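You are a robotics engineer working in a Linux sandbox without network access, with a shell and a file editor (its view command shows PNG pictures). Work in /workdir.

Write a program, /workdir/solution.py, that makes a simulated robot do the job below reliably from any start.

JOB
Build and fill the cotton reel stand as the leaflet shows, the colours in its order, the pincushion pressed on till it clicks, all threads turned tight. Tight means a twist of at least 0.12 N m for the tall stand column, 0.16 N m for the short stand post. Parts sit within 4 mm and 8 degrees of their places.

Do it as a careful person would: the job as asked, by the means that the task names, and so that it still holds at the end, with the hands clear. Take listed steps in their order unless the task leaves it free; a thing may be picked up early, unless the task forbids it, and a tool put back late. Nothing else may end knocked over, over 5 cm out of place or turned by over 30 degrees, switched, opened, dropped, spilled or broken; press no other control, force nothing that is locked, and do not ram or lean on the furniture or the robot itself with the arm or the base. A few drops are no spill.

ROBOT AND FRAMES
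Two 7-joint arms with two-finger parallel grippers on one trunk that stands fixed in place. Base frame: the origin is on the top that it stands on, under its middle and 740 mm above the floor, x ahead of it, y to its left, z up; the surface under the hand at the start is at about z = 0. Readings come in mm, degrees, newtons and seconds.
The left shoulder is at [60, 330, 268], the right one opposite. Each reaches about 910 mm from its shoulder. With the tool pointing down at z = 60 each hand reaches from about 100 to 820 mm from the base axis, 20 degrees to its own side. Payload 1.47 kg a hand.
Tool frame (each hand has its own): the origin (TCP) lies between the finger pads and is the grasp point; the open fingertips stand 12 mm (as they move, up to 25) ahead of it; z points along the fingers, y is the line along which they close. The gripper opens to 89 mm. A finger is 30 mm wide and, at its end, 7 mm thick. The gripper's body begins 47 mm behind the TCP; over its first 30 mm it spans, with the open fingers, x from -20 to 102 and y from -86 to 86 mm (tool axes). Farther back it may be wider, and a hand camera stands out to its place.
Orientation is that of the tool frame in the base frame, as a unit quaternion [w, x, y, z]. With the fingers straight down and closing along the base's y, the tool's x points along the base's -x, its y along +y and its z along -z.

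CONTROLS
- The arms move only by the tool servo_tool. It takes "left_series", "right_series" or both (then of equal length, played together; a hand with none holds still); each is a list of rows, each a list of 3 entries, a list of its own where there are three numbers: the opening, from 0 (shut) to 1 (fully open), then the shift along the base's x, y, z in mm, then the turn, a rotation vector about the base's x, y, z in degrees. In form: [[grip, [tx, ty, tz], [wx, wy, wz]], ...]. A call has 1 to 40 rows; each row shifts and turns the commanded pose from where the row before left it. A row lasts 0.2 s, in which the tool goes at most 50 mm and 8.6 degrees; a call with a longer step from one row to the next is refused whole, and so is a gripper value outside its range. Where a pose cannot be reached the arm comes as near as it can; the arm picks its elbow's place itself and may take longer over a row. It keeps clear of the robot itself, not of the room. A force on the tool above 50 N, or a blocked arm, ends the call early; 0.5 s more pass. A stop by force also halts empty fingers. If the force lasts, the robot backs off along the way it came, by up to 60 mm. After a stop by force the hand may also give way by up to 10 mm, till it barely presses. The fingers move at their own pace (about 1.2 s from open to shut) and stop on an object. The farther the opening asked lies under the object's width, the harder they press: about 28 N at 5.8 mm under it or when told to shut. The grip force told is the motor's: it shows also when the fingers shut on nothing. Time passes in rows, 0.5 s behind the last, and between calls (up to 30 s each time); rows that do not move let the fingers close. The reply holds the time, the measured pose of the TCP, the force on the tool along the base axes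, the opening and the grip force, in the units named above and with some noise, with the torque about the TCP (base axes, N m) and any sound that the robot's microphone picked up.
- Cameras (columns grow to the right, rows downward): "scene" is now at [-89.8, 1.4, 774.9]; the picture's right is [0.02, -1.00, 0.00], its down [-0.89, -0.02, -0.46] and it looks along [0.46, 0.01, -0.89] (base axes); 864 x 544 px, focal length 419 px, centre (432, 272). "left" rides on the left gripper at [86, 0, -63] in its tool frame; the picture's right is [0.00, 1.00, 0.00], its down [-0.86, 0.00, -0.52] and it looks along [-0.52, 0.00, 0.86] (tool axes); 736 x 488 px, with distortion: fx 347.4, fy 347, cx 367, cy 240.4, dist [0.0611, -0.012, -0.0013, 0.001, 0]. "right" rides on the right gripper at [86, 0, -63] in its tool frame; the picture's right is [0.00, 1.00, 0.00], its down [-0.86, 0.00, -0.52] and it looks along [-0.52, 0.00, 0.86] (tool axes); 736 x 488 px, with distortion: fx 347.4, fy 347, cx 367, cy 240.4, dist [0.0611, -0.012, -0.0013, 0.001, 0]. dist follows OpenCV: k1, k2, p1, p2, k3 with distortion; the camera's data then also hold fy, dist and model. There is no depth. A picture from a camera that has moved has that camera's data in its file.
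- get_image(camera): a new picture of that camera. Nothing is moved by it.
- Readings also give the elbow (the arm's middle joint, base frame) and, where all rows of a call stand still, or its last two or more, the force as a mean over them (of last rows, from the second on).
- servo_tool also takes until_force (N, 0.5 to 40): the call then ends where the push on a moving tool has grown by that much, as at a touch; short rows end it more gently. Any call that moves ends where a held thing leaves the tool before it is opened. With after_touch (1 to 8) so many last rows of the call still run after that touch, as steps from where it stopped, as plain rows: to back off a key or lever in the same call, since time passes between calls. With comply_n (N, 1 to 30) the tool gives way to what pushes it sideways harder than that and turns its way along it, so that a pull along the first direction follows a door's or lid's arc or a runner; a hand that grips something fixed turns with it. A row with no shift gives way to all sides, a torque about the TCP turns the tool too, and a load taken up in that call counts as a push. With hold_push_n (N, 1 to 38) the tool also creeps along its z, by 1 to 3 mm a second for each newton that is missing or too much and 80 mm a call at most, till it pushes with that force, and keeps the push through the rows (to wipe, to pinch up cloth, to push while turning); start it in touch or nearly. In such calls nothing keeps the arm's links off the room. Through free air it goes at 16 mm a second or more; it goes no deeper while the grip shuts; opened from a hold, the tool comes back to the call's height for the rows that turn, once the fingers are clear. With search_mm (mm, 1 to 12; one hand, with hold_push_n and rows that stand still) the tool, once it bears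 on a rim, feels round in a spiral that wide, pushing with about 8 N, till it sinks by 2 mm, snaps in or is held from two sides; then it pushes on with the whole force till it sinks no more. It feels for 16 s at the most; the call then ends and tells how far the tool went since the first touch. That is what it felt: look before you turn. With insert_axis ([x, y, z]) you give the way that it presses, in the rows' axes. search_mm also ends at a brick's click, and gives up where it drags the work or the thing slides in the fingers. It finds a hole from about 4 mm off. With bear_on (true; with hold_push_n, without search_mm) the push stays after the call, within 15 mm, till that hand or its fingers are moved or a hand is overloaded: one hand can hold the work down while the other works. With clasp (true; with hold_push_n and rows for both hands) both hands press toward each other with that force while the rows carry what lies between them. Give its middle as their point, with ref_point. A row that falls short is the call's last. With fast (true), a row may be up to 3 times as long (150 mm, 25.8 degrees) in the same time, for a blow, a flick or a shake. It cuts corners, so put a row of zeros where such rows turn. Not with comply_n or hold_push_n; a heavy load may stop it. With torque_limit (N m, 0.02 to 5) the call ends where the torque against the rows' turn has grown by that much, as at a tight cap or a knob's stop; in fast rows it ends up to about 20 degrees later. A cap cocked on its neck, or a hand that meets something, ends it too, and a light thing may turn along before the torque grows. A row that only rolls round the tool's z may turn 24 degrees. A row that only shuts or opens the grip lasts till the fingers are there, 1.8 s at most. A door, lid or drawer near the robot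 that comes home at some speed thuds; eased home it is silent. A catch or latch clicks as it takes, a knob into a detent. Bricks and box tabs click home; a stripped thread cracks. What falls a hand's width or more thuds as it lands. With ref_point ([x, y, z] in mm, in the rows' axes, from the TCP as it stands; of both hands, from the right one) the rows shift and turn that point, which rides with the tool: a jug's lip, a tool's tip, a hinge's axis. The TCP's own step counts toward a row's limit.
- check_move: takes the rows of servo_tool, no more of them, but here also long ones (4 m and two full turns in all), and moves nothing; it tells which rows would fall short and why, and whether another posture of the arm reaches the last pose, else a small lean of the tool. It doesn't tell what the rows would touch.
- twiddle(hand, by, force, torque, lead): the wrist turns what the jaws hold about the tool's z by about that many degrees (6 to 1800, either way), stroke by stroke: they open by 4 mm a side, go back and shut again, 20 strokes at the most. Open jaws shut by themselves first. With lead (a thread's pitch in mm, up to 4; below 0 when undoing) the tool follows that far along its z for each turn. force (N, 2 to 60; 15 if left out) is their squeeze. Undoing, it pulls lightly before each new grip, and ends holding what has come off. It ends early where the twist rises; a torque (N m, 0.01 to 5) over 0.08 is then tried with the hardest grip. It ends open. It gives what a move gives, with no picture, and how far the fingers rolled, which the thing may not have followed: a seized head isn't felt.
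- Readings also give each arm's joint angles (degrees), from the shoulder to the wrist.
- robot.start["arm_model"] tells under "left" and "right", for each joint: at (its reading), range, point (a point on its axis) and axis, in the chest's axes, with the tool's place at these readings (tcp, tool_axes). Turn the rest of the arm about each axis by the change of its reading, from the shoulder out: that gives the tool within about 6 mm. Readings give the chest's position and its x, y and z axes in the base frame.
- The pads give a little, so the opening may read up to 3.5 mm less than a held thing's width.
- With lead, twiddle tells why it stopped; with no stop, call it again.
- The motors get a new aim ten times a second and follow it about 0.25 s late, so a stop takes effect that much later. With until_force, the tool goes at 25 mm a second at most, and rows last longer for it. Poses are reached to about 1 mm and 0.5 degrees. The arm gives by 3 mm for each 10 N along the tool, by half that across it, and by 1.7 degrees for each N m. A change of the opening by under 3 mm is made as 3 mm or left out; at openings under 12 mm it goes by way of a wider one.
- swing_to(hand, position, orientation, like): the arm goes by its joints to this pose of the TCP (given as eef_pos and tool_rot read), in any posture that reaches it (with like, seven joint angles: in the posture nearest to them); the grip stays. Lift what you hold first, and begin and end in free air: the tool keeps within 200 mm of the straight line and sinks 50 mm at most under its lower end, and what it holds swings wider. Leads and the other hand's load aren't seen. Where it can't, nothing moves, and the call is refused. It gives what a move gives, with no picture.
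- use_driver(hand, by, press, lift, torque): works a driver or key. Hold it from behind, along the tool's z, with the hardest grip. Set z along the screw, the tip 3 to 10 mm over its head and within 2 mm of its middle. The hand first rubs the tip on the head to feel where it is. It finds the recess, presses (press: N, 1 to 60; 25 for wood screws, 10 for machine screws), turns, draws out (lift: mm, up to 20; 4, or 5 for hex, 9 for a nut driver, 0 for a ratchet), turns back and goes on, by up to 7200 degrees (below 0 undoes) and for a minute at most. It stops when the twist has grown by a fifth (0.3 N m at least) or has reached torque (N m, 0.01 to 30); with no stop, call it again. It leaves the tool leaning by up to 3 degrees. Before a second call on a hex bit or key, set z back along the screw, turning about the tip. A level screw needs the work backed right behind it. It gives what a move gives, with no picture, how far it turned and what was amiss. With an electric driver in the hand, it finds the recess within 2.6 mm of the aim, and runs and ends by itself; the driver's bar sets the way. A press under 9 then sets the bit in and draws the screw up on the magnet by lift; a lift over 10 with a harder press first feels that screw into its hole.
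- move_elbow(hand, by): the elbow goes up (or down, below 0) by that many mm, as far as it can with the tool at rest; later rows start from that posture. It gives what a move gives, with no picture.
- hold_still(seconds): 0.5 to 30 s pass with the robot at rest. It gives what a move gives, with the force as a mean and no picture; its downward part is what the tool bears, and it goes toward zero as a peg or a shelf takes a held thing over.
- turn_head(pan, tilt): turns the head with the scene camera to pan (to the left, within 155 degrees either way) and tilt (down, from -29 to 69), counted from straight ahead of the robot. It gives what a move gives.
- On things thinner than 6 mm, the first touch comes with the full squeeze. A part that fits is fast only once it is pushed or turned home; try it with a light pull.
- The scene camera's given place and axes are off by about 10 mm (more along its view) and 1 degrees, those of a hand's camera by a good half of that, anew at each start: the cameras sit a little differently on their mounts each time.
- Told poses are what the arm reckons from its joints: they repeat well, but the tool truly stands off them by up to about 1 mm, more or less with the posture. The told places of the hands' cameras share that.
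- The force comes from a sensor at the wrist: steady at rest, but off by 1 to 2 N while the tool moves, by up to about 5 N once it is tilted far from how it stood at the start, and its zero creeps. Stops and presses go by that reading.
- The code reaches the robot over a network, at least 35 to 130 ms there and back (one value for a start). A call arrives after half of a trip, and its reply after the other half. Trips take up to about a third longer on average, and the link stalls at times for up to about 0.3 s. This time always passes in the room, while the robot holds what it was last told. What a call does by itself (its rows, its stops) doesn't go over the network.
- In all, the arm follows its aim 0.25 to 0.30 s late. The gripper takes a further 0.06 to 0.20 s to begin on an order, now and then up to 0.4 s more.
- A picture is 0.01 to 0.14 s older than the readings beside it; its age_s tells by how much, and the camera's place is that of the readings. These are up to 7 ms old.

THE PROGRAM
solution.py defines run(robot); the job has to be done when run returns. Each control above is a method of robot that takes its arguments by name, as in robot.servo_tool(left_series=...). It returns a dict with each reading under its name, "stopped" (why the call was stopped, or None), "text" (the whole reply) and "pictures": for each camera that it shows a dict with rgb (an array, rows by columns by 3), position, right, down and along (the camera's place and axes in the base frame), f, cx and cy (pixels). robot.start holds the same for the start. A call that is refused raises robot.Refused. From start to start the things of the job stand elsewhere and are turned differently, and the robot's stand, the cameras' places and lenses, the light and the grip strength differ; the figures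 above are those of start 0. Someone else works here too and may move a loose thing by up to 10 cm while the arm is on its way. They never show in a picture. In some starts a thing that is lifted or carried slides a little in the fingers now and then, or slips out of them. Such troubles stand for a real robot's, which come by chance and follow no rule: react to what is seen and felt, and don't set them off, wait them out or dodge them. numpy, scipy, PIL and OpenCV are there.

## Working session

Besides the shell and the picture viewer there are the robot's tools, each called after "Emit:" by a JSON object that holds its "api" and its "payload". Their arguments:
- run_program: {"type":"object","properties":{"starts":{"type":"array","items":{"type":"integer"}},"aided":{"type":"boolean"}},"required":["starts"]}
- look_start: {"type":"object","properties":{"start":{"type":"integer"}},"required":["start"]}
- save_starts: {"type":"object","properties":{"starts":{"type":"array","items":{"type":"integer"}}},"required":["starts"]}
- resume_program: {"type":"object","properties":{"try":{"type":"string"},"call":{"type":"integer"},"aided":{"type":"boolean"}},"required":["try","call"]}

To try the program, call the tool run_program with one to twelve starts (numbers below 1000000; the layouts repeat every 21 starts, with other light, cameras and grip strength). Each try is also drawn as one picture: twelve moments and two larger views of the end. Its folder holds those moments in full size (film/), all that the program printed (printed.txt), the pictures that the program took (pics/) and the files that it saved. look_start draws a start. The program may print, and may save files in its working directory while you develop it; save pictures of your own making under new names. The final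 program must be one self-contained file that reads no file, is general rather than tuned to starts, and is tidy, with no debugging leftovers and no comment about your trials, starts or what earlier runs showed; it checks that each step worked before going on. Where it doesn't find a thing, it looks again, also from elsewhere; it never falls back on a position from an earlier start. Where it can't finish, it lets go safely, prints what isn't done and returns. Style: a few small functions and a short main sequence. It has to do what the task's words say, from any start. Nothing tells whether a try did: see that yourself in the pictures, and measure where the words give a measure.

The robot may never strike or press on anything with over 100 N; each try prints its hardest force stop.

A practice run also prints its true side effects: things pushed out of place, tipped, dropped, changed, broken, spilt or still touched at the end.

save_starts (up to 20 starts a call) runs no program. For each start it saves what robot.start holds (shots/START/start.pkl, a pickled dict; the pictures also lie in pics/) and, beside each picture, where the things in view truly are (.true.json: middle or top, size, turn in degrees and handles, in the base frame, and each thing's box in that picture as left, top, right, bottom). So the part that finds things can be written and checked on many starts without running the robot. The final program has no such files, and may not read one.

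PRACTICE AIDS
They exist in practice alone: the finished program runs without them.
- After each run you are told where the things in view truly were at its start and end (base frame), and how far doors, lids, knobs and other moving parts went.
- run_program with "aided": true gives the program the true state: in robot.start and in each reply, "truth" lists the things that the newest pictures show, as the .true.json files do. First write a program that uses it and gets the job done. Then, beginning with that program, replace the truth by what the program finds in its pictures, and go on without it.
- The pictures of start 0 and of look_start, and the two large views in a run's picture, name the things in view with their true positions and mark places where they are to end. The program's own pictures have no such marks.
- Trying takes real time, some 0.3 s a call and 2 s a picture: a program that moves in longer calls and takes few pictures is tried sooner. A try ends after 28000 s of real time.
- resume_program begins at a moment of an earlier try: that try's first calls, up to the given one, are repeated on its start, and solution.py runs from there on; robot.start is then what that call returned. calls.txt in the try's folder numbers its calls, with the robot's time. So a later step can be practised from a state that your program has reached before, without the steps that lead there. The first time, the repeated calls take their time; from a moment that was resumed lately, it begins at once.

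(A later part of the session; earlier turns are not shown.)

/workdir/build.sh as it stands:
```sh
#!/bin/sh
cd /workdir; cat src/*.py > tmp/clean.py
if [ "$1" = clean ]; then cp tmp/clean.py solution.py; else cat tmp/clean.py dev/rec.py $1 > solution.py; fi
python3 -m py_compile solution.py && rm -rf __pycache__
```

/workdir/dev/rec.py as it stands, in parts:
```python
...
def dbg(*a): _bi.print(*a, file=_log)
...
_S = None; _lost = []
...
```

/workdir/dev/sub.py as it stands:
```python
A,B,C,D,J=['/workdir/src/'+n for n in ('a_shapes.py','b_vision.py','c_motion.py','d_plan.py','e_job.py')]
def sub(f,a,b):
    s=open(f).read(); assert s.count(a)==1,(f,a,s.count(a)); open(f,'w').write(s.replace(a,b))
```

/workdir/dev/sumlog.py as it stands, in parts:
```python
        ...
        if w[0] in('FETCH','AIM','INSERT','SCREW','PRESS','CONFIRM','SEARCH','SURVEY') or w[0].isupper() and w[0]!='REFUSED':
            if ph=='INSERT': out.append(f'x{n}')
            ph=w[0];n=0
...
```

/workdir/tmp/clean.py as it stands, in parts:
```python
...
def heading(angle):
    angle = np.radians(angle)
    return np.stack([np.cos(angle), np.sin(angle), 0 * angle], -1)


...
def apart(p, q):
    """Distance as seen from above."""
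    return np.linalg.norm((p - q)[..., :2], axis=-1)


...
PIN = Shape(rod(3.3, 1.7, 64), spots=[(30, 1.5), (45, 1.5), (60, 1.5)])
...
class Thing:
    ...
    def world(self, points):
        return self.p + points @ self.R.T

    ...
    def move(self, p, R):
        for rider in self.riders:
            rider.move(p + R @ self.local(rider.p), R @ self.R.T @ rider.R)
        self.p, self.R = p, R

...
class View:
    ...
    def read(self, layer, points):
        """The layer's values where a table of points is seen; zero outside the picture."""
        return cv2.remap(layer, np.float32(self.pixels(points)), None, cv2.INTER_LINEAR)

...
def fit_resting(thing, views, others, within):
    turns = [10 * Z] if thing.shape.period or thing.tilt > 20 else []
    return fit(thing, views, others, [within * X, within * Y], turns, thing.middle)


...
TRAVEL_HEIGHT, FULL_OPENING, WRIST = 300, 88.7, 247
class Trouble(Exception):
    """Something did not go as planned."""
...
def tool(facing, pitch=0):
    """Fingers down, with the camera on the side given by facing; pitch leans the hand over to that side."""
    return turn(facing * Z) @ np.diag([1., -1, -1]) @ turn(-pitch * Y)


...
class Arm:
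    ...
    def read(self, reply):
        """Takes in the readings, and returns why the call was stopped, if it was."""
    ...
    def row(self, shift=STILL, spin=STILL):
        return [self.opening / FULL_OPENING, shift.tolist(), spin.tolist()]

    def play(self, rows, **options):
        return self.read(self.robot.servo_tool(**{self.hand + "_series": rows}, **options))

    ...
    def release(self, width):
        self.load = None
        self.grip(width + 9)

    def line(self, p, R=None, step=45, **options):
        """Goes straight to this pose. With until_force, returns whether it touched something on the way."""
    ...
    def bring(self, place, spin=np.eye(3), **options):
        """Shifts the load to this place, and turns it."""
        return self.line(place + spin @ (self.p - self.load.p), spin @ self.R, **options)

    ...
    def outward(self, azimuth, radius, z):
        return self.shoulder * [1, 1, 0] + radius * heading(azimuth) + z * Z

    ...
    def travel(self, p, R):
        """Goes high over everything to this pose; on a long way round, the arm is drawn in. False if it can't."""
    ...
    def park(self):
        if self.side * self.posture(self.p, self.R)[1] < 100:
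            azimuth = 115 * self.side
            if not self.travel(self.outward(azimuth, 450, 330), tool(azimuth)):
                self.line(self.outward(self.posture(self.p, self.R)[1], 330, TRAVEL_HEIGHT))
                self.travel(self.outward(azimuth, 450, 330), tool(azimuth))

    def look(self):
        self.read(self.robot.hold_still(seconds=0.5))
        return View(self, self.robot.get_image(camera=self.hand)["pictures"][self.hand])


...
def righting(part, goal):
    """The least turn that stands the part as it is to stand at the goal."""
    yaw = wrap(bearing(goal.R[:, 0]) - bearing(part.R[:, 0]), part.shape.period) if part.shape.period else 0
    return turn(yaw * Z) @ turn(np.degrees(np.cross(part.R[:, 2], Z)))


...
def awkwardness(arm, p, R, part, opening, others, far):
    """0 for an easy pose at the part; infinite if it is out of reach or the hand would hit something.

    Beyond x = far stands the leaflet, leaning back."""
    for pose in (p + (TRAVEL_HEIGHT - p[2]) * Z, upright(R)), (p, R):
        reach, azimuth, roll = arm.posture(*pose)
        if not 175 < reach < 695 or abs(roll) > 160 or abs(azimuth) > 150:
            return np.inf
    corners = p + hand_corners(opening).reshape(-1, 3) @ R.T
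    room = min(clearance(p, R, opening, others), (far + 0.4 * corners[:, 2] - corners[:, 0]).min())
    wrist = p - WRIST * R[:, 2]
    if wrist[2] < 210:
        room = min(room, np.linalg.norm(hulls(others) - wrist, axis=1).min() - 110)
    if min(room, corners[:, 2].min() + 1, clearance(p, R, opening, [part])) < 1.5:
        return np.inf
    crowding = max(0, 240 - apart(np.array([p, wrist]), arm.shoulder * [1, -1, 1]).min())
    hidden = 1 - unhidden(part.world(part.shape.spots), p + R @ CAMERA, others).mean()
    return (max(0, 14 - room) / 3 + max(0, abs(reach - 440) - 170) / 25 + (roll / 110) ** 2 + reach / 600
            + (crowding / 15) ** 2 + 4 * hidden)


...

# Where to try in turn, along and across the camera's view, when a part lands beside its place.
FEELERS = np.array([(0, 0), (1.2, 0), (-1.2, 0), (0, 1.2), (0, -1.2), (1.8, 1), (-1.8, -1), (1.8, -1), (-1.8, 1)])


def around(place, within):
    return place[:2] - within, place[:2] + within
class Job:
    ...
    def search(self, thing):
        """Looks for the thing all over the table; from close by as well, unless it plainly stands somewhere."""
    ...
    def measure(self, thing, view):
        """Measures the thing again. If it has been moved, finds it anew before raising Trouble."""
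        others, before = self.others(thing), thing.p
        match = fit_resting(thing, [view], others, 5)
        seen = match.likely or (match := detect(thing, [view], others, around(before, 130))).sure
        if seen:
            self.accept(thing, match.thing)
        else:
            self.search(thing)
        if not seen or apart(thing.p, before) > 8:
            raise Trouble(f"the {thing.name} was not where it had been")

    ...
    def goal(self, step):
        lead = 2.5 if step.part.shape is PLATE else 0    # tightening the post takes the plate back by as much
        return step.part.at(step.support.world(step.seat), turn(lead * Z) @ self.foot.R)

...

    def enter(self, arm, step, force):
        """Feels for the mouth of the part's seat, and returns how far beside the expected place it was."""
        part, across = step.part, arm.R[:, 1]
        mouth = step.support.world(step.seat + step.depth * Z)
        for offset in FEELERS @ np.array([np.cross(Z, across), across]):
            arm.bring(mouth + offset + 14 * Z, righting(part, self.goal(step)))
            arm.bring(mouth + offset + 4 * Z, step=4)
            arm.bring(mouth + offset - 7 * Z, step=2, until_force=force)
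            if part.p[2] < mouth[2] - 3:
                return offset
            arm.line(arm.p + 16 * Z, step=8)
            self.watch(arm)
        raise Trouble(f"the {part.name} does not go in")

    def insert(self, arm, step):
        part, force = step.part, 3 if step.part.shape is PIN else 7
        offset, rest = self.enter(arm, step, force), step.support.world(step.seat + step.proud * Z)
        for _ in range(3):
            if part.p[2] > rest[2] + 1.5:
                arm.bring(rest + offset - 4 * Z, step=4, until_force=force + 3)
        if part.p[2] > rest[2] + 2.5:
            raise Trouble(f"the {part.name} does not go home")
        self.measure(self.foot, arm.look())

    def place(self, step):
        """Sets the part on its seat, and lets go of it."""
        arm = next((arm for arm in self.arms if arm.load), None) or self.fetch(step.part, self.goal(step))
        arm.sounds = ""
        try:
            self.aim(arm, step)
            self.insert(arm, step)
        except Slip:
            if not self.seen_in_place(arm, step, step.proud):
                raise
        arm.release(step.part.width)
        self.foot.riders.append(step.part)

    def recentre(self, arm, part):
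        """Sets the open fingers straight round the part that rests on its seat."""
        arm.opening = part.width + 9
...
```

```bash
cd /workdir && cat > dev/e16.py <<'EOF'

def experiment(robot):
    job = Job(robot); _S.job = job
    arm = job.arms[0]; arm.opening = 0
    c = np.array([269.6, 115.8, 83]); R0 = arm.R
    def pin():
        arm.look(); u = min((u for u in _S.truth if u['name'].startswith('brass')), key=lambda u: apart(np.array(u['centre']), arm.p))
        return np.array(u['centre']) - arm.p, u['tilt']
    for k, a in enumerate(range(0, 720, 45)):
        off = (2, 3, 4)[k % 3] * heading(a)
        arm.line(c + off + 14 * Z, R0); arm.line(c + off + 4 * Z, step=4)
        t = arm.line(c + off - 7 * Z, step=2, until_force=3); p1 = arm.p - c; f1 = _S.last['left_ft_force']; t0 = _S.last['clock']
        s = t and arm.play([arm.row()] * 2, hold_push_n=4, search_mm=4, insert_axis=[0, 0, -1])
        p2 = arm.p - c; dt = _S.last['clock'] - t0; txt = [l for l in _S.last['text'].split('\n') if 'search' in l or 'touch' in l or 'felt' in l]
        arm.line(arm.p * [1, 1, 0] + 98 * Z, step=8)
        dbg('RES', off[:2], 'first', p1, np.array(f1), 'then', p2, 'OK' if p2[2] < -3 else 'fail', 'dt %.1f' % dt, *pin(), s, txt)
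EOF
./build.sh dev/e16.py; awk '/INSERT.*small white reel 1/{f=1} f{print; n++} n>50{exit}' runs/033_start51/log.txt | grep " 7 stop\| 7 *$\|held\|INSERT\|image" | cut -c1-150; grep -B8 "INSERT.*small white reel 1" runs/033_start51/log.txt | cut -c1-150
```

```text
INSERT t810 right small white reel 1
   #470 t814 servo r [178.3   9.1 178.4] f [ 0.1 -0.7  0.7] tz -0.02 w 22.3 7 stopped in row 6 (right hand): touch   
   #473 image right
   held small white reel 1 [-0.3 -0.3 -0. ] [0. 0. 0.] e0.48 true-est [2.6 2.5 2.6] tilt 1 
   #476 t821 servo r [179.7  10.  178.2] f [-0.1 -0.4  0.6] tz -0.02 w 22.3 7 stopped in row 6 (right hand): touch   
   #479 image right
   held small white reel 1 [0.2 0.2 0. ] [0. 0. 0.] e0.48 true-est [2.  2.3 2.4] tilt 1 
   #482 t828 servo r [177.6   9.1 178.1] f [ 0.2 -0.5  0.6] tz -0.02 w 22.3 7 stopped in row 6 (right hand): touch   
   #485 image right
   held small white reel 1 [ 0. -0. -0.] [0. 0. 0.] e0.48 true-est [2.2 2.6 1.9] tilt 1 
   #488 t834 servo r [178.8   9.  178.3] f [-0.1 -0.5  0.7] tz -0.02 w 22.3 7 stopped in row 6 (right hand): touch   
   #491 image right
   held small white reel 1 [-0.2  0.1 -0. ] [0. 0. 0.] e0.48 true-est [1.9 1.8 2.3] tilt 1 
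   #494 t841 servo r [178.4  10.  178.3] f [ 0.  -0.6  0.9] tz -0.02 w 22.3 7 stopped in row 6 (right hand): touch   
   #497 image right
   held small white reel 1 [ 0.3 -0.3 -0. ] [0. 0. 0.] e0.48 true-est [2.3 1.9 2. ] tilt 1 
   #500 t848 servo r [180.4  10.6 178.1] f [-0.3 -0.5  0. ] tz -0.01 w 22.3 7 stopped in row 6 (right hand): touch   
   #503 image right
   held small white reel 1 [-0.2  0.1 -0. ] [0. 0. 0.] e0.47 true-est [2.1 2.4 2.4] tilt 1 
   #506 t854 servo r [176.4   8.2 176.6] f [-0.1 -1.3 -0.6] tz -0.02 w 22.3 7 stopped in row 6 (right hand): touch   
   #509 image right
AIM t803 right small white reel 1
   #462 t805 servo r [326.7  96.  299.3] f [ 0.  -0.4 -0.5] tz -0.02 w 22.3    
   #463 t807 swing r [176.5   8.2 299.8] f [ 0.1 -0.3 -0.4] tz -0.02 w 22.3    [ 87 -24 -13 128  -5  76  41]
   #465 t809 servo r [176.4   7.3 222.7] f [-0.1 -0.5 -0.5] tz -0.02 w 22.3    
   #467 image right
   held small white reel 1 [-1.5 -1.3 -0. ] [0. 0. 0.] e0.47 true-est [2.  1.8 2.7] tilt 1 
   fit foot 2+1 d [0.3 0.1 0. ] [0.  0.  0.2] e0.52 c0.48 true-est [-0.2  1.2  6. ] tilt 0 dyaw -0.3
   fit upper tier plate 2+1 d [ 0.1 -0.1  0. ] [ 0.   0.  -0.3] e0.54 c0.35 true-est [-0.   0.4  0. ] tilt 0 dyaw -0.5
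INSERT t810 right small white reel 1
```

Emit:
{"api": "resume_program", "payload": {"try": "033_start39", "call": 127, "aided": true}}

```text
start 39: the program ran to its end; ended at 496 s after 112 calls; force stops 0; side effects: reel pin1 is still touched; picture: runs/037_start39/film.png
truly, at the start (base frame, mm): iron stand foot middle [210.0, 93.0, 16.0], turned -114.0 degrees; brass reel pin middle [360.0, 266.0, 37.0], turned 90.0 degrees; brass reel pin middle [360.0, 232.0, 37.0], turned 90.0 degrees; brass reel pin middle [360.0, 198.0, 37.0], turned 90.0 degrees; brass reel pin middle [361.0, 164.0, 37.0], turned 90.0 degrees; large cotton reel middle [278.0, -115.0, 21.0], turned -96.0 degrees; large cotton reel middle [473.0, 94.0, 21.0], turned -59.0 degrees; large cotton reel middle [419.0, 100.0, 21.0], turned 177.0 degrees; large cotton reel middle [201.0, 285.0, 21.0], turned -67.0 degrees; upper tier plate middle [464.0, -217.0, 21.0], turned 109.0 degrees; small cotton reel middle [455.0, -106.0, 14.0], turned 155.0 degrees; small cotton reel middle [369.0, -194.0, 14.0], turned -149.0 degrees; tall stand column middle [492.0, 28.0, 61.0], turned 96.0 degrees; short stand post middle [351.0, -58.0, 31.0], turned -67.0 degrees; pincushion middle [313.0, -378.0, 18.0], turned 123.0 degrees; pin block middle [360.0, 215.0, 11.0], turned -90.0 degrees
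truly, at the end (base frame, mm): iron stand foot middle [210.0, 93.0, 16.0], turned -114.0 degrees; brass reel pin middle [270.0, 116.0, 68.0], turned 156.0 degrees; brass reel pin middle [361.0, 232.0, 37.0], turned 90.0 degrees; brass reel pin middle [361.0, 198.0, 37.0], turned 90.0 degrees; brass reel pin middle [361.0, 164.0, 37.0], turned 90.0 degrees; large cotton reel middle [278.0, -115.0, 21.0], turned -96.0 degrees; large cotton reel middle [473.0, 94.0, 21.0], turned -59.0 degrees; large cotton reel middle [419.0, 100.0, 21.0], turned 177.0 degrees; large cotton reel middle [201.0, 285.0, 21.0], turned -67.0 degrees; upper tier plate middle [464.0, -217.0, 21.0], turned 109.0 degrees; small cotton reel middle [455.0, -106.0, 14.0], turned 155.0 degrees; small cotton reel middle [207.0, -285.0, 14.0], turned -111.0 degrees; small cotton reel middle [369.0, -194.0, 14.0], turned -149.0 degrees; tall stand column middle [210.0, 93.0, 81.0], turned 102.0 degrees; pincushion middle [313.0, -378.0, 18.0], turned 123.0 degrees; pin block middle [361.0, 215.0, 11.0], turned -90.0 degrees
```

```bash
cd /workdir && grep -v "   #" runs/037_start39/log.txt | cut -c1-330
```

```text
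wall start 13:44:20
RES [2. 0.] first [2.  0.2 0.5] [-0.2  0.2 -0.2] then [  0.2   0.7 -13.8] OK dt 5.7 [ -0.7  -0.2 -31.7] 0 stopped in row 2 (left hand): it sank and bears again, or is held from two sides; the commanded pose is now the measured one ['the left tool went since the first touch: [-1.9, 0.7, -14.0]']
RES [2.1 2.1] first [2.3 2.  0.5] [-0.2  0.2 -0.3] then [  0.5   0.1 -13.6] OK dt 5.5 [ -0.4   0.3 -31.6] 0 stopped in row 2 (left hand): it sank and bears again, or is held from two sides; the commanded pose is now the measured one ['the left tool went since the first touch: [-2.0, -2.0, -14.0]']
RES [0. 4.] first [0.3 3.8 0.3] [-0.4  0.4  0. ] then [ -0.2   1.3 -13.8] OK dt 6.6 [  0.3  -0.5 -31.6] 1 stopped in row 2 (left hand): it sank and bears again, or is held from two sides; the commanded pose is now the measured one ['the left tool went since the first touch: [-0.7, -2.4, -14.0]']
RES [-1.4  1.4] first [-1.7  1.3  0.1] [ 0.3 -0.4 -0.3] then [  0.7  -0.2 -14.2] OK dt 21.0 [  0.2   0.2 -30.5] 0 None ['the left tool went since the first touch: [1.4, -1.2, -0.4]']
RES [-3.  0.] first [-2.5  0.2 -0.1] [-0.2  0.1  0.2] then [  0.6   0.  -14.3] OK dt 7.0 [ -0.1   0.5 -31. ] 1 stopped in row 2 (left hand): it sank and bears again, or is held from two sides; the commanded pose is now the measured one ['the left tool went since the first touch: [3.1, -0.3, -14.0]']
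RES [-2.8 -2.8] first [-2.7 -2.9 -0.2] [-0.1  0.2  0.3] then [  0.2  -0.7 -14.4] OK dt 6.7 [  0.3   0.7 -31.2] 1 stopped in row 2 (left hand): it sank and bears again, or is held from two sides; the commanded pose is now the measured one ['the left tool went since the first touch: [2.5, 2.4, -13.9]']
RES [-0. -2.] first [ 0.7 -2.5 -0.2] [-0.1  0.2  0. ] then [  0.6  -0.4 -14.4] OK dt 5.5 [  0.5   0.4 -30.4] 1 stopped in row 2 (left hand): it sank and bears again, or is held from two sides; the commanded pose is now the measured one ['the left tool went since the first touch: [-0.5, 2.2, -14.0]']
RES [ 2.1 -2.1] first [ 2.3 -2.5 -0.4] [0.  0.  0.5] then [  0.7   0.8 -14.2] OK dt 5.9 [ -0.5   0.1 -29.8] 0 stopped in row 2 (left hand): it sank and bears again, or is held from two sides; the commanded pose is now the measured one ['the left tool went since the first touch: [-1.7, 3.5, -14.0]']
RES [ 4. -0.] first [ 4.3 -0.6 -0.4] [-0.2  0.1  0.1] then [  0.    1.1 -14.3] OK dt 8.4 [ -0.4  -0.1 -30.8] 1 stopped in row 2 (left hand): it sank and bears again, or is held from two sides; the commanded pose is now the measured one ['the left tool went since the first touch: [-4.5, 2.0, -14.0]']
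RES [1.4 1.4] first [ 1.7  1.8 -0.4] [-0.3  0.3  0.4] then [  0.9   0.8 -14.4] OK dt 4.6 [ -0.2  -0.5 -30.9] 0 stopped in row 2 (left hand): it sank and bears again, or is held from two sides; the commanded pose is now the measured one ['the left tool went since the first touch: [-0.9, -0.9, -14.0]']
RES [0. 3.] first [ 0.   2.3 -0.2] [-0.5  0.3  0.3] then [  0.1   1.1 -14.4] OK dt 5.2 [  0.3   0.  -30.2] 1 stopped in row 2 (left hand): it sank and bears again, or is held from two sides; the commanded pose is now the measured one ['the left tool went since the first touch: [-0.4, -1.3, -13.9]']
RES [-2.8  2.8] first [-3.3  2.4 -0.2] [-0.2  0.1 -0.2] then [ -0.6   0.2 -14.4] OK dt 7.1 [  0.4  -0.3 -30.1] 1 stopped in row 2 (left hand): it sank and bears again, or is held from two sides; the commanded pose is now the measured one ['the left tool went since the first touch: [2.5, -2.0, -14.0]']
RES [-2.  0.] first [-1.7  0.  -0.5] [ 0.6 -0.5 -0.6] then [ -0.6   0.1 -14.4] OK dt 4.1 [  0.4   0.3 -30.2] 1 stopped in row 2 (left hand): it sank and bears again, or is held from two sides; the commanded pose is now the measured one ['the left tool went since the first touch: [0.4, 0.5, -12.5]']
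RES [-2.1 -2.1] first [-1.7 -2.  -0.3] [-0.4  0.   0.3] then [  0.4   0.6 -14.4] OK dt 6.3 [  0.3   0.2 -30.1] 0 stopped in row 2 (left hand): it sank and bears again, or is held from two sides; the commanded pose is now the measured one ['the left tool went since the first touch: [2.2, 2.4, -14.0]']
RES [-0. -4.] first [ 0.1 -4.5 -0.3] [0.1 0.5 0.5] then [  1.   -0.3 -14.4] OK dt 9.8 [ -0.6   0.5 -30.3] 1 stopped in row 2 (left hand): it sank and bears again, or is held from two sides; the commanded pose is now the measured one ['the left tool went since the first touch: [0.7, 4.3, -14.0]']
RES [ 1.4 -1.4] first [ 1.9 -1.2 -0.4] [ 0.  -0.1  0. ] then [  1.2  -0.6 -14.4] OK dt 4.4 [ -0.9   1.1 -30.4] 2 stopped in row 2 (left hand): it sank and bears again, or is held from two sides; the commanded pose is now the measured one ['the left tool went since the first touch: [-0.7, 0.7, -14.0]']
wall 182.19015645980835 cpu 2.31253421
```

```bash
cd /workdir && for r in 51 56; do grep -B24 "INSERT.*small white reel 1" runs/033_start$r/log.txt | grep -v "image\|swing"| cut -c1-150; done; grep -h "held small" runs/033*/log.txt | cut -c1-120
```

```text
   fit foot 2+1 d [-0.1  0.1  0. ] [0. 0. 0.] e0.41 c0.41 true-est [0.1 1.3 6. ] tilt 0 dyaw -0.1
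   fit short stand post 2+0 d [0.2 0.5 0. ] [0. 0. 0.] e0.40 c0.19 true-est [-0.2  0.5  0. ] tilt 0
FETCH t789 small white reel 1 small white reel 1
HOVER t793 small white reel 1 small white reel 1
   grip right cost 5.3 30 0 tilt 0 dir 0 [327.4  96.4  14. ]
   #452 t794 servo r [327.2  96.5 130.1] f [-0.1 -0.4 -0.2] tz -0.01 w 36.4    
   fit small white reel 1 2+0 d [-0.1 -0.3  0. ] [0. 0. 0.] e0.53 c0.78 true-est [0.6 0.9 0. ] tilt 0
   #455 t796 servo r [327.3  96.7  69.3] f [ 0.  -0.4 -0.3] tz -0.02 w 36.4    
   fit small white reel 1 2+0 d [-0.1 -0.3  0. ] [0. 0. 0.] e0.51 c0.18 true-est [0.8 1.2 0. ] tilt 0
   #458 t799 servo r [327.7  95.6  42. ] f [ 0.1 -0.6 -0.3] tz -0.02 w 36.4 5    
   #459 t800 servo r [326.9  95.8  33.3] f [ 0.  -0.4  0. ] tz -0.02 w 36.4 5    
   #460 t802 servo r [326.9  95.8  33.4] f [-0.1 -0.5  0.1] tz -0.02 w 22.3    
   #461 t803 servo r [327.1  96.4  63.4] f [-0.1 -0.4 -0.3] tz -0.02 w 22.3    
AIM t803 right small white reel 1
   #462 t805 servo r [326.7  96.  299.3] f [ 0.  -0.4 -0.5] tz -0.02 w 22.3    
   #465 t809 servo r [176.4   7.3 222.7] f [-0.1 -0.5 -0.5] tz -0.02 w 22.3    
   held small white reel 1 [-1.5 -1.3 -0. ] [0. 0. 0.] e0.47 true-est [2.  1.8 2.7] tilt 1 
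   fit foot 2+1 d [0.3 0.1 0. ] [0.  0.  0.2] e0.52 c0.48 true-est [-0.2  1.2  6. ] tilt 0 dyaw -0.3
   fit upper tier plate 2+1 d [ 0.1 -0.1  0. ] [ 0.   0.  -0.3] e0.54 c0.35 true-est [-0.   0.4  0. ] tilt 0 dyaw -0.5
INSERT t810 right small white reel 1
   fit short stand post 2+0 d [0.1 0.4 0. ] [0. 0. 0.] e0.49 c0.23 true-est [0.6 0.5 0. ] tilt 0
FETCH t793 small white reel 1 small white reel 1
   #434 t796 servo r [269.  -30.3 299.3] f [-0.2 -0.1  0.7] tz -0.01 w 33.5    
HOVER t798 small white reel 1 small white reel 1
   grip right cost 6.5 45 0 tilt 0 dir 0 [ 237.1 -176.9   14. ]
   #437 t800 servo r [ 237.1 -177.3  130.1] f [-0.1 -0.1  0.3] tz 0.00 w 36.3    
   fit small white reel 1 2+0 d [-0.3  0.1  0. ] [0. 0. 0.] e0.60 c0.69 true-est [0.2 0.8 0. ] tilt 0
   #440 t802 servo r [ 236.7 -176.3   68.6] f [0.  0.3 0.6] tz -0.01 w 36.3    
   fit small white reel 1 2+0 d [-0.3 -0.6  0. ] [0. 0. 0.] e0.56 c0.63 true-est [0.5 1.5 0. ] tilt 0
   #443 t806 servo r [ 236.  -177.    41.6] f [-0.4  0.2  0.3] tz 0.00 w 36.3 5    
   #444 t807 servo r [ 236.4 -177.1   34.5] f [-0.3 -0.1  0.5] tz 0.00 w 36.3 5    
   #445 t809 servo r [ 236.3 -177.4   34.3] f [-0.3 -0.1  0.4] tz -0.01 w 22.6    
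   #446 t810 servo r [ 236.7 -177.1   64.4] f [-0.3  0.   0.3] tz -0.01 w 22.6    
AIM t810 right small white reel 1
   #447 t812 servo r [ 236.2 -177.8  300. ] f [0.1 0.1 0.4] tz -0.01 w 22.2    
   #450 t816 servo r [292.   -7.4 222.3] f [-0.2 -0.3  0.3] tz 0.00 w 22.2    
   held small white reel 1 [-0.1 -1.1  1.7] [0. 0. 0.] e0.53 true-est [1.1 2.6 1.2] tilt 0 SLID
   fit foot 2+1 d [ 0.3 -0.6  0. ] [0.  0.  0.2] e0.54 c0.45 true-est [0.6 1.6 6. ] tilt 0 dyaw -0.6
   fit upper tier plate 2+1 d [-0.2  0.   0. ] [ 0.   0.  -0.5] e0.51 c0.52 true-est [0.7 1.5 0. ] tilt 0 dyaw 0.2
INSERT t817 right small white reel 1
   held small white reel 1 [-0.1 -0.2 -0. ] [0. 0. 0.] e0.55 true-est [1.  0.4 0.5] tilt 0 
   held small pink reel 2 [ 0.1 -0.  -0. ] [0. 0. 0.] e0.47 true-est [ 0.8  0.1 -0.4] tilt 0 
   held small white reel 2 [ 0.7  0.2 -0. ] [0. 0. 0.] e0.52 true-est [-0.7 -0.3 -0.1] tilt 0 
   held small pink reel 1 [ 0.  -0.3 -0. ] [0. 0. 0.] e0.43 true-est [ 0.2  0.4 -0.2] tilt 0 
   held small white reel 1 [0.2 0.2 0. ] [0. 0. 0.] e0.58 true-est [-0.  -0.1  0. ] tilt 0 
   held small pink reel 2 [ 0.3 -0.3  0. ] [0. 0. 0.] e0.41 true-est [-0.5 -0.3 -0. ] tilt 0 
   held small white reel 2 [-0.1 -0.1 -0. ] [0. 0. 0.] e0.59 true-est [ 0.6  0.1 -0.6] tilt 0 
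   held small pink reel 1 [-0.1  0.2 -0. ] [0. 0. 0.] e0.50 true-est [-0.  -0.9  0.6] tilt 0 
   held small white reel 1 [-0.5  0.   0. ] [0. 0. 0.] e0.56 true-est [1.  0.1 0.5] tilt 0 
   held small pink reel 2 [-0.3  0.7  0. ] [0. 0. 0.] e0.49 true-est [ 0.5 -1.1 -0. ] tilt 0 
   held small white reel 2 [-0.6 -0.2  0. ] [0. 0. 0.] e0.55 true-est [ 0.6 -0.7 -0.3] tilt 0 
   held small pink reel 1 [ 0.1 -0.3  0. ] [0. 0. 0.] e0.48 true-est [ 0.5 -0.4  0.5] tilt 0 
   held small white reel 1 [-1.5 -1.3 -0. ] [0. 0. 0.] e0.47 true-est [2.  1.8 2.7] tilt 1 
   held small white reel 1 [-0.3 -0.3 -0. ] [0. 0. 0.] e0.48 true-est [2.6 2.5 2.6] tilt 1 
   held small white reel 1 [0.2 0.2 0. ] [0. 0. 0.] e0.48 true-est [2.  2.3 2.4] tilt 1 
   held small white reel 1 [ 0. -0. -0.] [0. 0. 0.] e0.48 true-est [2.2 2.6 1.9] tilt 1 
   held small white reel 1 [-0.2  0.1 -0. ] [0. 0. 0.] e0.48 true-est [1.9 1.8 2.3] tilt 1 
   held small white reel 1 [ 0.3 -0.3 -0. ] [0. 0. 0.] e0.48 true-est [2.3 1.9 2. ] tilt 1 
   held small white reel 1 [-0.2  0.1 -0. ] [0. 0. 0.] e0.47 true-est [2.1 2.4 2.4] tilt 1 
   held small pink reel 2 [-0.3 -0.6 -0. ] [0. 0. 0.] e0.48 true-est [ 0.6  0.3 -0.5] tilt 0 
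   held small white reel 2 [ 1.1  1.  -0. ] [0. 0. 0.] e0.58 true-est [-0.5 -0.8  1.8] tilt 0 
   held small white reel 2 [ 0.1 -0.   0. ] [0. 0. 0.] e0.59 true-est [-1.  -1.   0.7] tilt 0 
   held small white reel 2 [0. 0. 0.] [0. 0. 0.] e0.59 true-est [-0.8 -0.3  1. ] tilt 0 
   held small pink reel 1 [-0.1  0.2 -0. ] [0. 0. 0.] e0.46 true-est [-0.1  0.1  0. ] tilt 0 
   held small white reel 1 [ 0. -0. -0.] [0. 0. 0.] e0.60 true-est [0.7 0.4 0.1] tilt 0 
   held small pink reel 2 [-0.7  0.3  0. ] [0. 0. 0.] e0.40 true-est [ 1.7 -1.   0. ] tilt 0 
   held small white reel 2 [-0.   0.3 -0. ] [0. 0. 0.] e0.52 true-est [-0.2 -0.1  0.4] tilt 0 
   held small pink reel 1 [ 0.3  0.2 -0. ] [0. 0. 0.] e0.51 true-est [-0.2  0.1 -0.1] tilt 0 
   held small white reel 1 [-0.1 -1.1  1.7] [0. 0. 0.] e0.53 true-est [1.1 2.6 1.2] tilt 0 SLID
   held small white reel 1 [0.2 0.1 0. ] [0. 0. 0.] e0.58 true-est [0.6 2.8 1.3] tilt 0 
   held small white reel 1 [-0.1  0.3  0. ] [0. 0. 0.] e0.58 true-est [0.7 2.  1.1] tilt 0 
   held small pink reel 2 [ 0.   0.3 -0. ] [0. 0. 0.] e0.45 true-est [ 0.1 -0.9 -0.4] tilt 0 
   held small white reel 2 [ 0.1  0.2 -0. ] [0. 0. 0.] e0.41 true-est [-1.8 -0.3  0.4] tilt 0 
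   held small pink reel 1 [ 0.2  0.1 -0. ] [0. 0. 0.] e0.56 true-est [-0.1  1.6  0.1] tilt 0 
   held small white reel 1 [-0.6 -0.8  0. ] [0. 0. 0.] e0.45 true-est [ 0.3  1.1 -0.2] tilt 0 
   held small pink reel 2 [ 0.1 -0.6 -0. ] [0. 0. 0.] e0.48 true-est [-0.3  0.6  0.6] tilt 0 
   held small white reel 2 [-0.2 -0.2  0. ] [0. 0. 0.] e0.47 true-est [-0.3  0.6 -0. ] tilt 0 
   held small pink reel 1 [-0.4  0.3 -0. ] [0. 0. 0.] e0.44 true-est [ 0.2  0.3 -0.5] tilt 0 
```

```bash
cd /workdir && cat > dev/e17.py <<'EOF'

def experiment(robot):
    import re
    job = Job(robot); _S.job = job
    job.arms[0].park()
    arm = job.arms[1]
    for az, roll in ((35, 0), (0, 90), (-40, -90), (70, 140)):
        out = []
        for r in (170, 180, 190, 200, 210, 220):
            if not arm.travel(arm.outward(az, r, 300), tool(az + roll)):
                out.append(f'{r}: refused'); continue
            res = []
            for rows in ([arm.row(-42 * Z)] * 4 + [arm.row(-5 * Z)] * 22, [arm.row(-35 * Z)] * 8, [arm.row(-7 * Z)] * 40):
                t = robot.check_move(right_series=rows)['text']
                m = re.search(r'row (\d+)', t)
                res.append('ok' if 'every row' in t else 'z%.0f' % (300 + sum(x[1][2] for x in rows[:int(m[1])])))
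            out.append(f'{r}: ' + '/'.join(res) + f" j{_S.last['right_joint angles'][3]:.0f}")
        dbg('RES', az, roll, ' | '.join(out))
EOF
./build.sh dev/e17.py
```

```text
(no output)
```

Emit:
{"api": "run_program", "payload": {"starts": [39], "aided": true}}

```text
start 39: the program ran to its end; ended at 46 s after 99 calls; force stops 0; side effects: none; picture: runs/038_start39/film.png
truly, at the start (base frame, mm): iron stand foot middle [210.0, 93.0, 16.0], turned -114.0 degrees; brass reel pin middle [360.0, 266.0, 37.0], turned 90.0 degrees; brass reel pin middle [360.0, 232.0, 37.0], turned 90.0 degrees; brass reel pin middle [360.0, 198.0, 37.0], turned 90.0 degrees; brass reel pin middle [361.0, 164.0, 37.0], turned 90.0 degrees; large cotton reel middle [278.0, -115.0, 21.0], turned -96.0 degrees; large cotton reel middle [473.0, 94.0, 21.0], turned -59.0 degrees; large cotton reel middle [419.0, 100.0, 21.0], turned 177.0 degrees; large cotton reel middle [201.0, 285.0, 21.0], turned -67.0 degrees; upper tier plate middle [464.0, -217.0, 21.0], turned 109.0 degrees; small cotton reel middle [455.0, -106.0, 14.0], turned 155.0 degrees; small cotton reel middle [369.0, -194.0, 14.0], turned -149.0 degrees; tall stand column middle [492.0, 28.0, 61.0], turned 96.0 degrees; short stand post middle [351.0, -58.0, 31.0], turned -67.0 degrees; pincushion middle [313.0, -378.0, 18.0], turned 123.0 degrees; pin block middle [360.0, 215.0, 11.0], turned -90.0 degrees
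truly, at the end (base frame, mm): iron stand foot middle [210.0, 93.0, 16.0], turned -114.0 degrees; brass reel pin middle [360.0, 266.0, 37.0], turned 90.0 degrees; brass reel pin middle [360.0, 232.0, 37.0], turned 90.0 degrees; brass reel pin middle [360.0, 198.0, 37.0], turned 90.0 degrees; brass reel pin middle [361.0, 164.0, 37.0], turned 90.0 degrees; large cotton reel middle [278.0, -115.0, 21.0], turned -96.0 degrees; large cotton reel middle [473.0, 94.0, 21.0], turned -59.0 degrees; large cotton reel middle [419.0, 100.0, 21.0], turned 177.0 degrees; large cotton reel middle [201.0, 285.0, 21.0], turned -67.0 degrees; upper tier plate middle [464.0, -217.0, 21.0], turned 109.0 degrees; small cotton reel middle [184.0, -157.0, 14.0], turned 20.0 degrees; small cotton reel middle [455.0, -106.0, 14.0], turned 155.0 degrees; small cotton reel middle [207.0, -285.0, 14.0], turned -111.0 degrees; small cotton reel middle [369.0, -194.0, 14.0], turned -149.0 degrees; tall stand column middle [492.0, 28.0, 61.0], turned 96.0 degrees; short stand post middle [351.0, -58.0, 31.0], turned -67.0 degrees
```

```bash
cd /workdir && grep -v "   #" runs/038_start39/log.txt | cut -c1-330
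```

```text
wall start 13:49:24
RES 35 0 170: z32/z20/z34 j150 | 180: ok/ok/ok j149 | 190: ok/ok/ok j148 | 200: ok/ok/ok j148 | 210: ok/ok/ok j147 | 220: ok/ok/ok j146
RES 0 90 170: z32/z20/z34 j150 | 180: ok/ok/ok j149 | 190: ok/ok/ok j148 | 200: ok/ok/ok j147 | 210: ok/ok/ok j147 | 220: ok/ok/ok j146
RES -40 -90 170: z32/z20/z34 j150 | 180: ok/ok/ok j149 | 190: ok/ok/ok j148 | 200: ok/ok/ok j148 | 210: ok/ok/ok j147 | 220: ok/ok/ok j146
RES 70 140 170: z32/z20/z34 j150 | 180: ok/ok/ok j149 | 190: ok/ok/ok j148 | 200: ok/ok/ok j148 | 210: ok/ok/ok j147 | 220: ok/ok/ok j146
wall 32.69445848464966 cpu 0.703213375
```

```bash
cd /workdir && cat > dev/e17.py <<'EOF'

def experiment(robot):
    job = Job(robot); _S.job = job
    job.arms[0].park()
    arm = job.arms[1]
    for az, roll, pitch in ((10, 0, 0), (10, 0, 30), (-20, 90, 0)):
        for r in (180, 190, 200, 210, 220, 230, 245, 260):
            R = tool(az + roll, pitch)
            p = arm.outward(az, r, 300) + WRIST * R[:, 2] * [1, 1, 0]
            if apart(p, arm.shoulder) < 110 or not arm.travel(p, R):
                dbg('RES', r, 'refused'); continue
            out = []
            for z, step in ((150, 45), (100, 45), (75, 5)):
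                arm.line(p * [1, 1, 0] + z * Z, R, step=step)
                out.append(f"z{arm.p[2]:.0f} {np.round(_S.last['right_joint angles']).astype(int)}" + (' SHORT' if 'out of reach' in _S.last['text'] else ''))
            t = robot.check_move(right_series=[arm.row(-5 * Z)] * 12)['text']
            dbg('RES', az, roll, pitch, r, ' | '.join(out), t[:90].replace('\n', ' '))
EOF
./build.sh dev/e17.py
```

```text
(no output)
```

Emit:
{"api": "run_program", "payload": {"starts": [39], "aided": true}}

```text
start 39: the program ran to its end; ended at 137 s after 109 calls; force stops 0; side effects: none; picture: runs/039_start39/film.png
truly, at the start (base frame, mm): iron stand foot middle [210.0, 93.0, 16.0], turned -114.0 degrees; brass reel pin middle [360.0, 266.0, 37.0], turned 90.0 degrees; brass reel pin middle [360.0, 232.0, 37.0], turned 90.0 degrees; brass reel pin middle [360.0, 198.0, 37.0], turned 90.0 degrees; brass reel pin middle [361.0, 164.0, 37.0], turned 90.0 degrees; large cotton reel middle [278.0, -115.0, 21.0], turned -96.0 degrees; large cotton reel middle [473.0, 94.0, 21.0], turned -59.0 degrees; large cotton reel middle [419.0, 100.0, 21.0], turned 177.0 degrees; large cotton reel middle [201.0, 285.0, 21.0], turned -67.0 degrees; upper tier plate middle [464.0, -217.0, 21.0], turned 109.0 degrees; small cotton reel middle [455.0, -106.0, 14.0], turned 155.0 degrees; small cotton reel middle [369.0, -194.0, 14.0], turned -149.0 degrees; tall stand column middle [492.0, 28.0, 61.0], turned 96.0 degrees; short stand post middle [351.0, -58.0, 31.0], turned -67.0 degrees; pincushion middle [313.0, -378.0, 18.0], turned 123.0 degrees; pin block middle [360.0, 215.0, 11.0], turned -90.0 degrees
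truly, at the end (base frame, mm): iron stand foot middle [210.0, 93.0, 16.0], turned -114.0 degrees; brass reel pin middle [360.0, 266.0, 37.0], turned 90.0 degrees; brass reel pin middle [360.0, 232.0, 37.0], turned 90.0 degrees; brass reel pin middle [360.0, 198.0, 37.0], turned 90.0 degrees; brass reel pin middle [361.0, 164.0, 37.0], turned 90.0 degrees; large cotton reel middle [278.0, -115.0, 21.0], turned -96.0 degrees; large cotton reel middle [473.0, 94.0, 21.0], turned -59.0 degrees; large cotton reel middle [419.0, 100.0, 21.0], turned 177.0 degrees; large cotton reel middle [201.0, 285.0, 21.0], turned -67.0 degrees; upper tier plate middle [464.0, -217.0, 21.0], turned 109.0 degrees; small cotton reel middle [455.0, -106.0, 14.0], turned 155.0 degrees; small cotton reel middle [369.0, -194.0, 14.0], turned -149.0 degrees; tall stand column middle [492.0, 28.0, 61.0], turned 96.0 degrees; short stand post middle [351.0, -58.0, 31.0], turned -67.0 degrees; pincushion middle [313.0, -378.0, 18.0], turned 123.0 degrees; handled basket rim middle [463.0, -740.0, 49.0], turned -86.0 degrees
```

```bash
cd /workdir && grep -v "   #" runs/039_start39/log.txt | cut -c1-330
```

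```text
wall start 13:50:34
RES 10 0 0 180 z150 [ 11 -65  -1 175  -1  70   1] | z100 [ 24 -63 -22 181 -22  62  14] | z75 [ 42 -67 -50 181 -50  67  32] every row is in reach
RES 10 0 0 190 z150 [ 14 -61  -5 174  -4  68   4] | z99 [ 14 -56  -5 180  -5  56   4] | z75 [ 32 -55 -36 181 -36  54  23] every row is in reach
RES 10 0 0 200 z150 [ 15 -58  -5 172  -5  66   4] | z100 [ 14 -52  -6 178  -6  53   4] | z75 [ 14 -46  -6 181  -6  45   4] every row is in reach
RES 10 0 0 210 z150 [ 15 -54  -5 171  -4  64   4] | z101 [ 14 -47  -5 176  -6  50   4] | z74 [ 14 -41  -6 179  -6  42   4] every row is in reach
RES 10 0 0 220 z149 [ 11 -50  -1 170   0  61   0] | z100 [ 11 -43  -1 175  -1  48   0] | z75 [ 10 -38  -1 178  -1  40   0] every row is in reach
RES 10 0 0 230 z150 [ 10 -47   0 168   0  59   0] | z100 [ 10 -40   0 173   0  46   0] | z76 [ 10 -35   0 176   0  39   0] every row is in reach
RES 10 0 0 245 z150 [ 10 -43   0 166   0  57   0] | z99 [ 10 -35   0 171   0  44  -1] | z75 [ 10 -30   1 173   0  37   0] every row is in reach
RES 10 0 0 260 z149 [  9 -38   1 163   1  55   0] | z100 [  9 -31   1 168   1  43   0] | z74 [  9 -26   1 170   1  35   0] every row is in reach
RES 180 refused
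RES 190 refused
RES 200 refused
RES 210 refused
RES 220 refused
RES 230 refused
RES 10 0 30 245 z151 [  9 -40   1 164   1  87  -1] | z99 [  9 -32   2 168   1  74  -1] | z74 [  9 -28   2 171   0  67  -1] every row is in reach
RES 10 0 30 260 z150 [  9 -36   1 161   0  85   0] | z100 [  9 -29   1 166   0  73   0] | z76 [  9 -24   1 168   0  66   0] every row is in reach
RES -20 90 0 180 z151 [-18 -66  -3 175  -2  71 -88] | z100 [ -5 -62 -22 181 -23  62 -74] | z75 [ 12 -68 -50 181 -51  67 -58] every row is in reach
RES -20 90 0 190 z150 [-19 -61  -1 173  -1  68 -89] | z101 [-18 -57  -2 180  -2  56 -89] | z74 [  1 -55 -35 181 -35  53 -68] every row is in reach
RES -20 90 0 200 z150 [-19 -58  -1 172  -1  66 -89] | z100 [-19 -51  -2 178  -2  53 -89] | z75 [-19 -46  -1 181  -2  45 -88] every row is in reach
RES -20 90 0 210 z151 [-19 -54  -1 171  -1  63 -89] | z99 [-19 -47  -2 177  -2  50 -89] | z76 [-18 -41  -2 179  -2  43 -88] every row is in reach
RES -20 90 0 220 z151 [-18 -50  -2 169  -1  61 -89] | z100 [-18 -44  -2 175  -2  48 -88] | z75 [-18 -38  -3 177  -2  40 -89] every row is in reach
RES -20 90 0 230 z150 [-18 -47  -1 168  -2  59 -89] | z99 [-18 -40  -2 174  -2  46 -89] | z75 [-18 -35  -2 176  -2  39 -88] every row is in reach
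RES -20 90 0 245 z150 [-18 -43  -2 166  -2  57 -89] | z100 [-18 -35  -3 171  -2  44 -89] | z76 [-18 -30  -3 172  -2  37 -88] every row is in reach
RES -20 90 0 260 z149 [-18 -38  -2 164  -1  55 -89] | z101 [-18 -31  -2 168  -2  43 -89] | z74 [-18 -25  -3 170  -2  35 -89] every row is in reach
wall 62.050163984298706 cpu 0.90857597
```

```bash
cd /workdir && cp -r src tmp/src_039 && python3 - <<'EOF'
exec(open('dev/sub.py').read())
s=open(J).read()
a=s.index('    def enter(self'); b=s.index('    def place(self')
s=s[:a]+'''    def insert(self, arm, step):
        """Lowers the part on to its seat. Where it lands beside the mouth, feels round for that."""
        part, force = step.part, 3 if step.part.shape is PIN else 7
        mouth, rest = (step.support.world(step.seat + z * Z) for z in (step.depth, step.proud))
        arm.bring(mouth + 14 * Z, righting(part, self.goal(step)))
        arm.bring(mouth + 4 * Z, step=4)
        arm.bring(rest - 5 * Z, step=2, until_force=force)
        for _ in range(2):
            if part.p[2] > rest[2] + 2:
                arm.play([arm.row()] * 2, hold_push_n=force + 1, search_mm=5, insert_axis=[0, 0, -1])
        if part.p[2] > min((mouth[2] + rest[2]) / 2, rest[2] + 7):
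            raise Trouble(f"the {part.name} does not go in")
        self.measure(self.foot, arm.look())

'''+s[b:]
open(J,'w').write(s)
sub(J,'''# Where to try in turn, along and across the camera's view, when a part lands beside its place.
FEELERS = np.array([(0, 0), (1.2, 0), (-1.2, 0), (0, 1.2), (0, -1.2), (1.8, 1), (-1.8, -1), (1.8, -1), (-1.8, 1)])


''','')
sub(J,'''        arm.release(step.part.width)
        self.foot.riders.append(step.part)

    def recentre''','''        arm.release(step.part.width)
        step.part.move(step.support.world(step.seat + step.proud * Z), step.part.R)
        self.foot.riders.append(step.part)

    def recentre''')
sub(J,"match = fit_resting(thing, [view], others, 5)\n        seen","match = fit_resting(thing, [view], others, 1 if thing in self.block.riders else 5)\n        seen")
sub(D,'''    return (max(0, 14 - room) / 3 + max(0, abs(reach - 440) - 170) / 25 + (roll / 110) ** 2 + reach / 600
            + (crowding / 15) ** 2 + 4 * hidden)''','''    folding, stretching = max(0, 240 - reach), max(0, reach - 610)
    return (max(0, 14 - room) / 3 + (folding / 11) ** 2 + stretching / 25 + (roll / 110) ** 2 + reach / 600
            + (crowding / 15) ** 2 + 4 * hidden)''')
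EOF
python3 - <<'EOF'
s=open('/workdir/dev/sumlog.py').read()
s=s.replace("elif ph=='INSERT' and re.search(r'w [\\d.]+ (3|7) ',l): n+=1","elif ph=='INSERT' and '[0, 0, -1]' in l: n+=1")
s=s.replace("if ph=='INSERT': out.append(f'x{n}')","if ph=='INSERT' and n: out.append(f'S{n}')")
open('/workdir/dev/sumlog.py','w').write(s)
EOF
cat > dev/e18.py <<'EOF'

_insert = Job.insert
_rng = np.random.default_rng(1)
def _ins(self, arm, step):
    off = _rng.uniform(2, 3.5) * heading(_rng.uniform(0, 360)); dbg('   OFFSET', off)
    step.part.move(step.part.p + off, step.part.R)
    return _insert(self, arm, step)
Job.insert = _ins
EOF
./build.sh dev/e18.py
```

```text
(no output)
```

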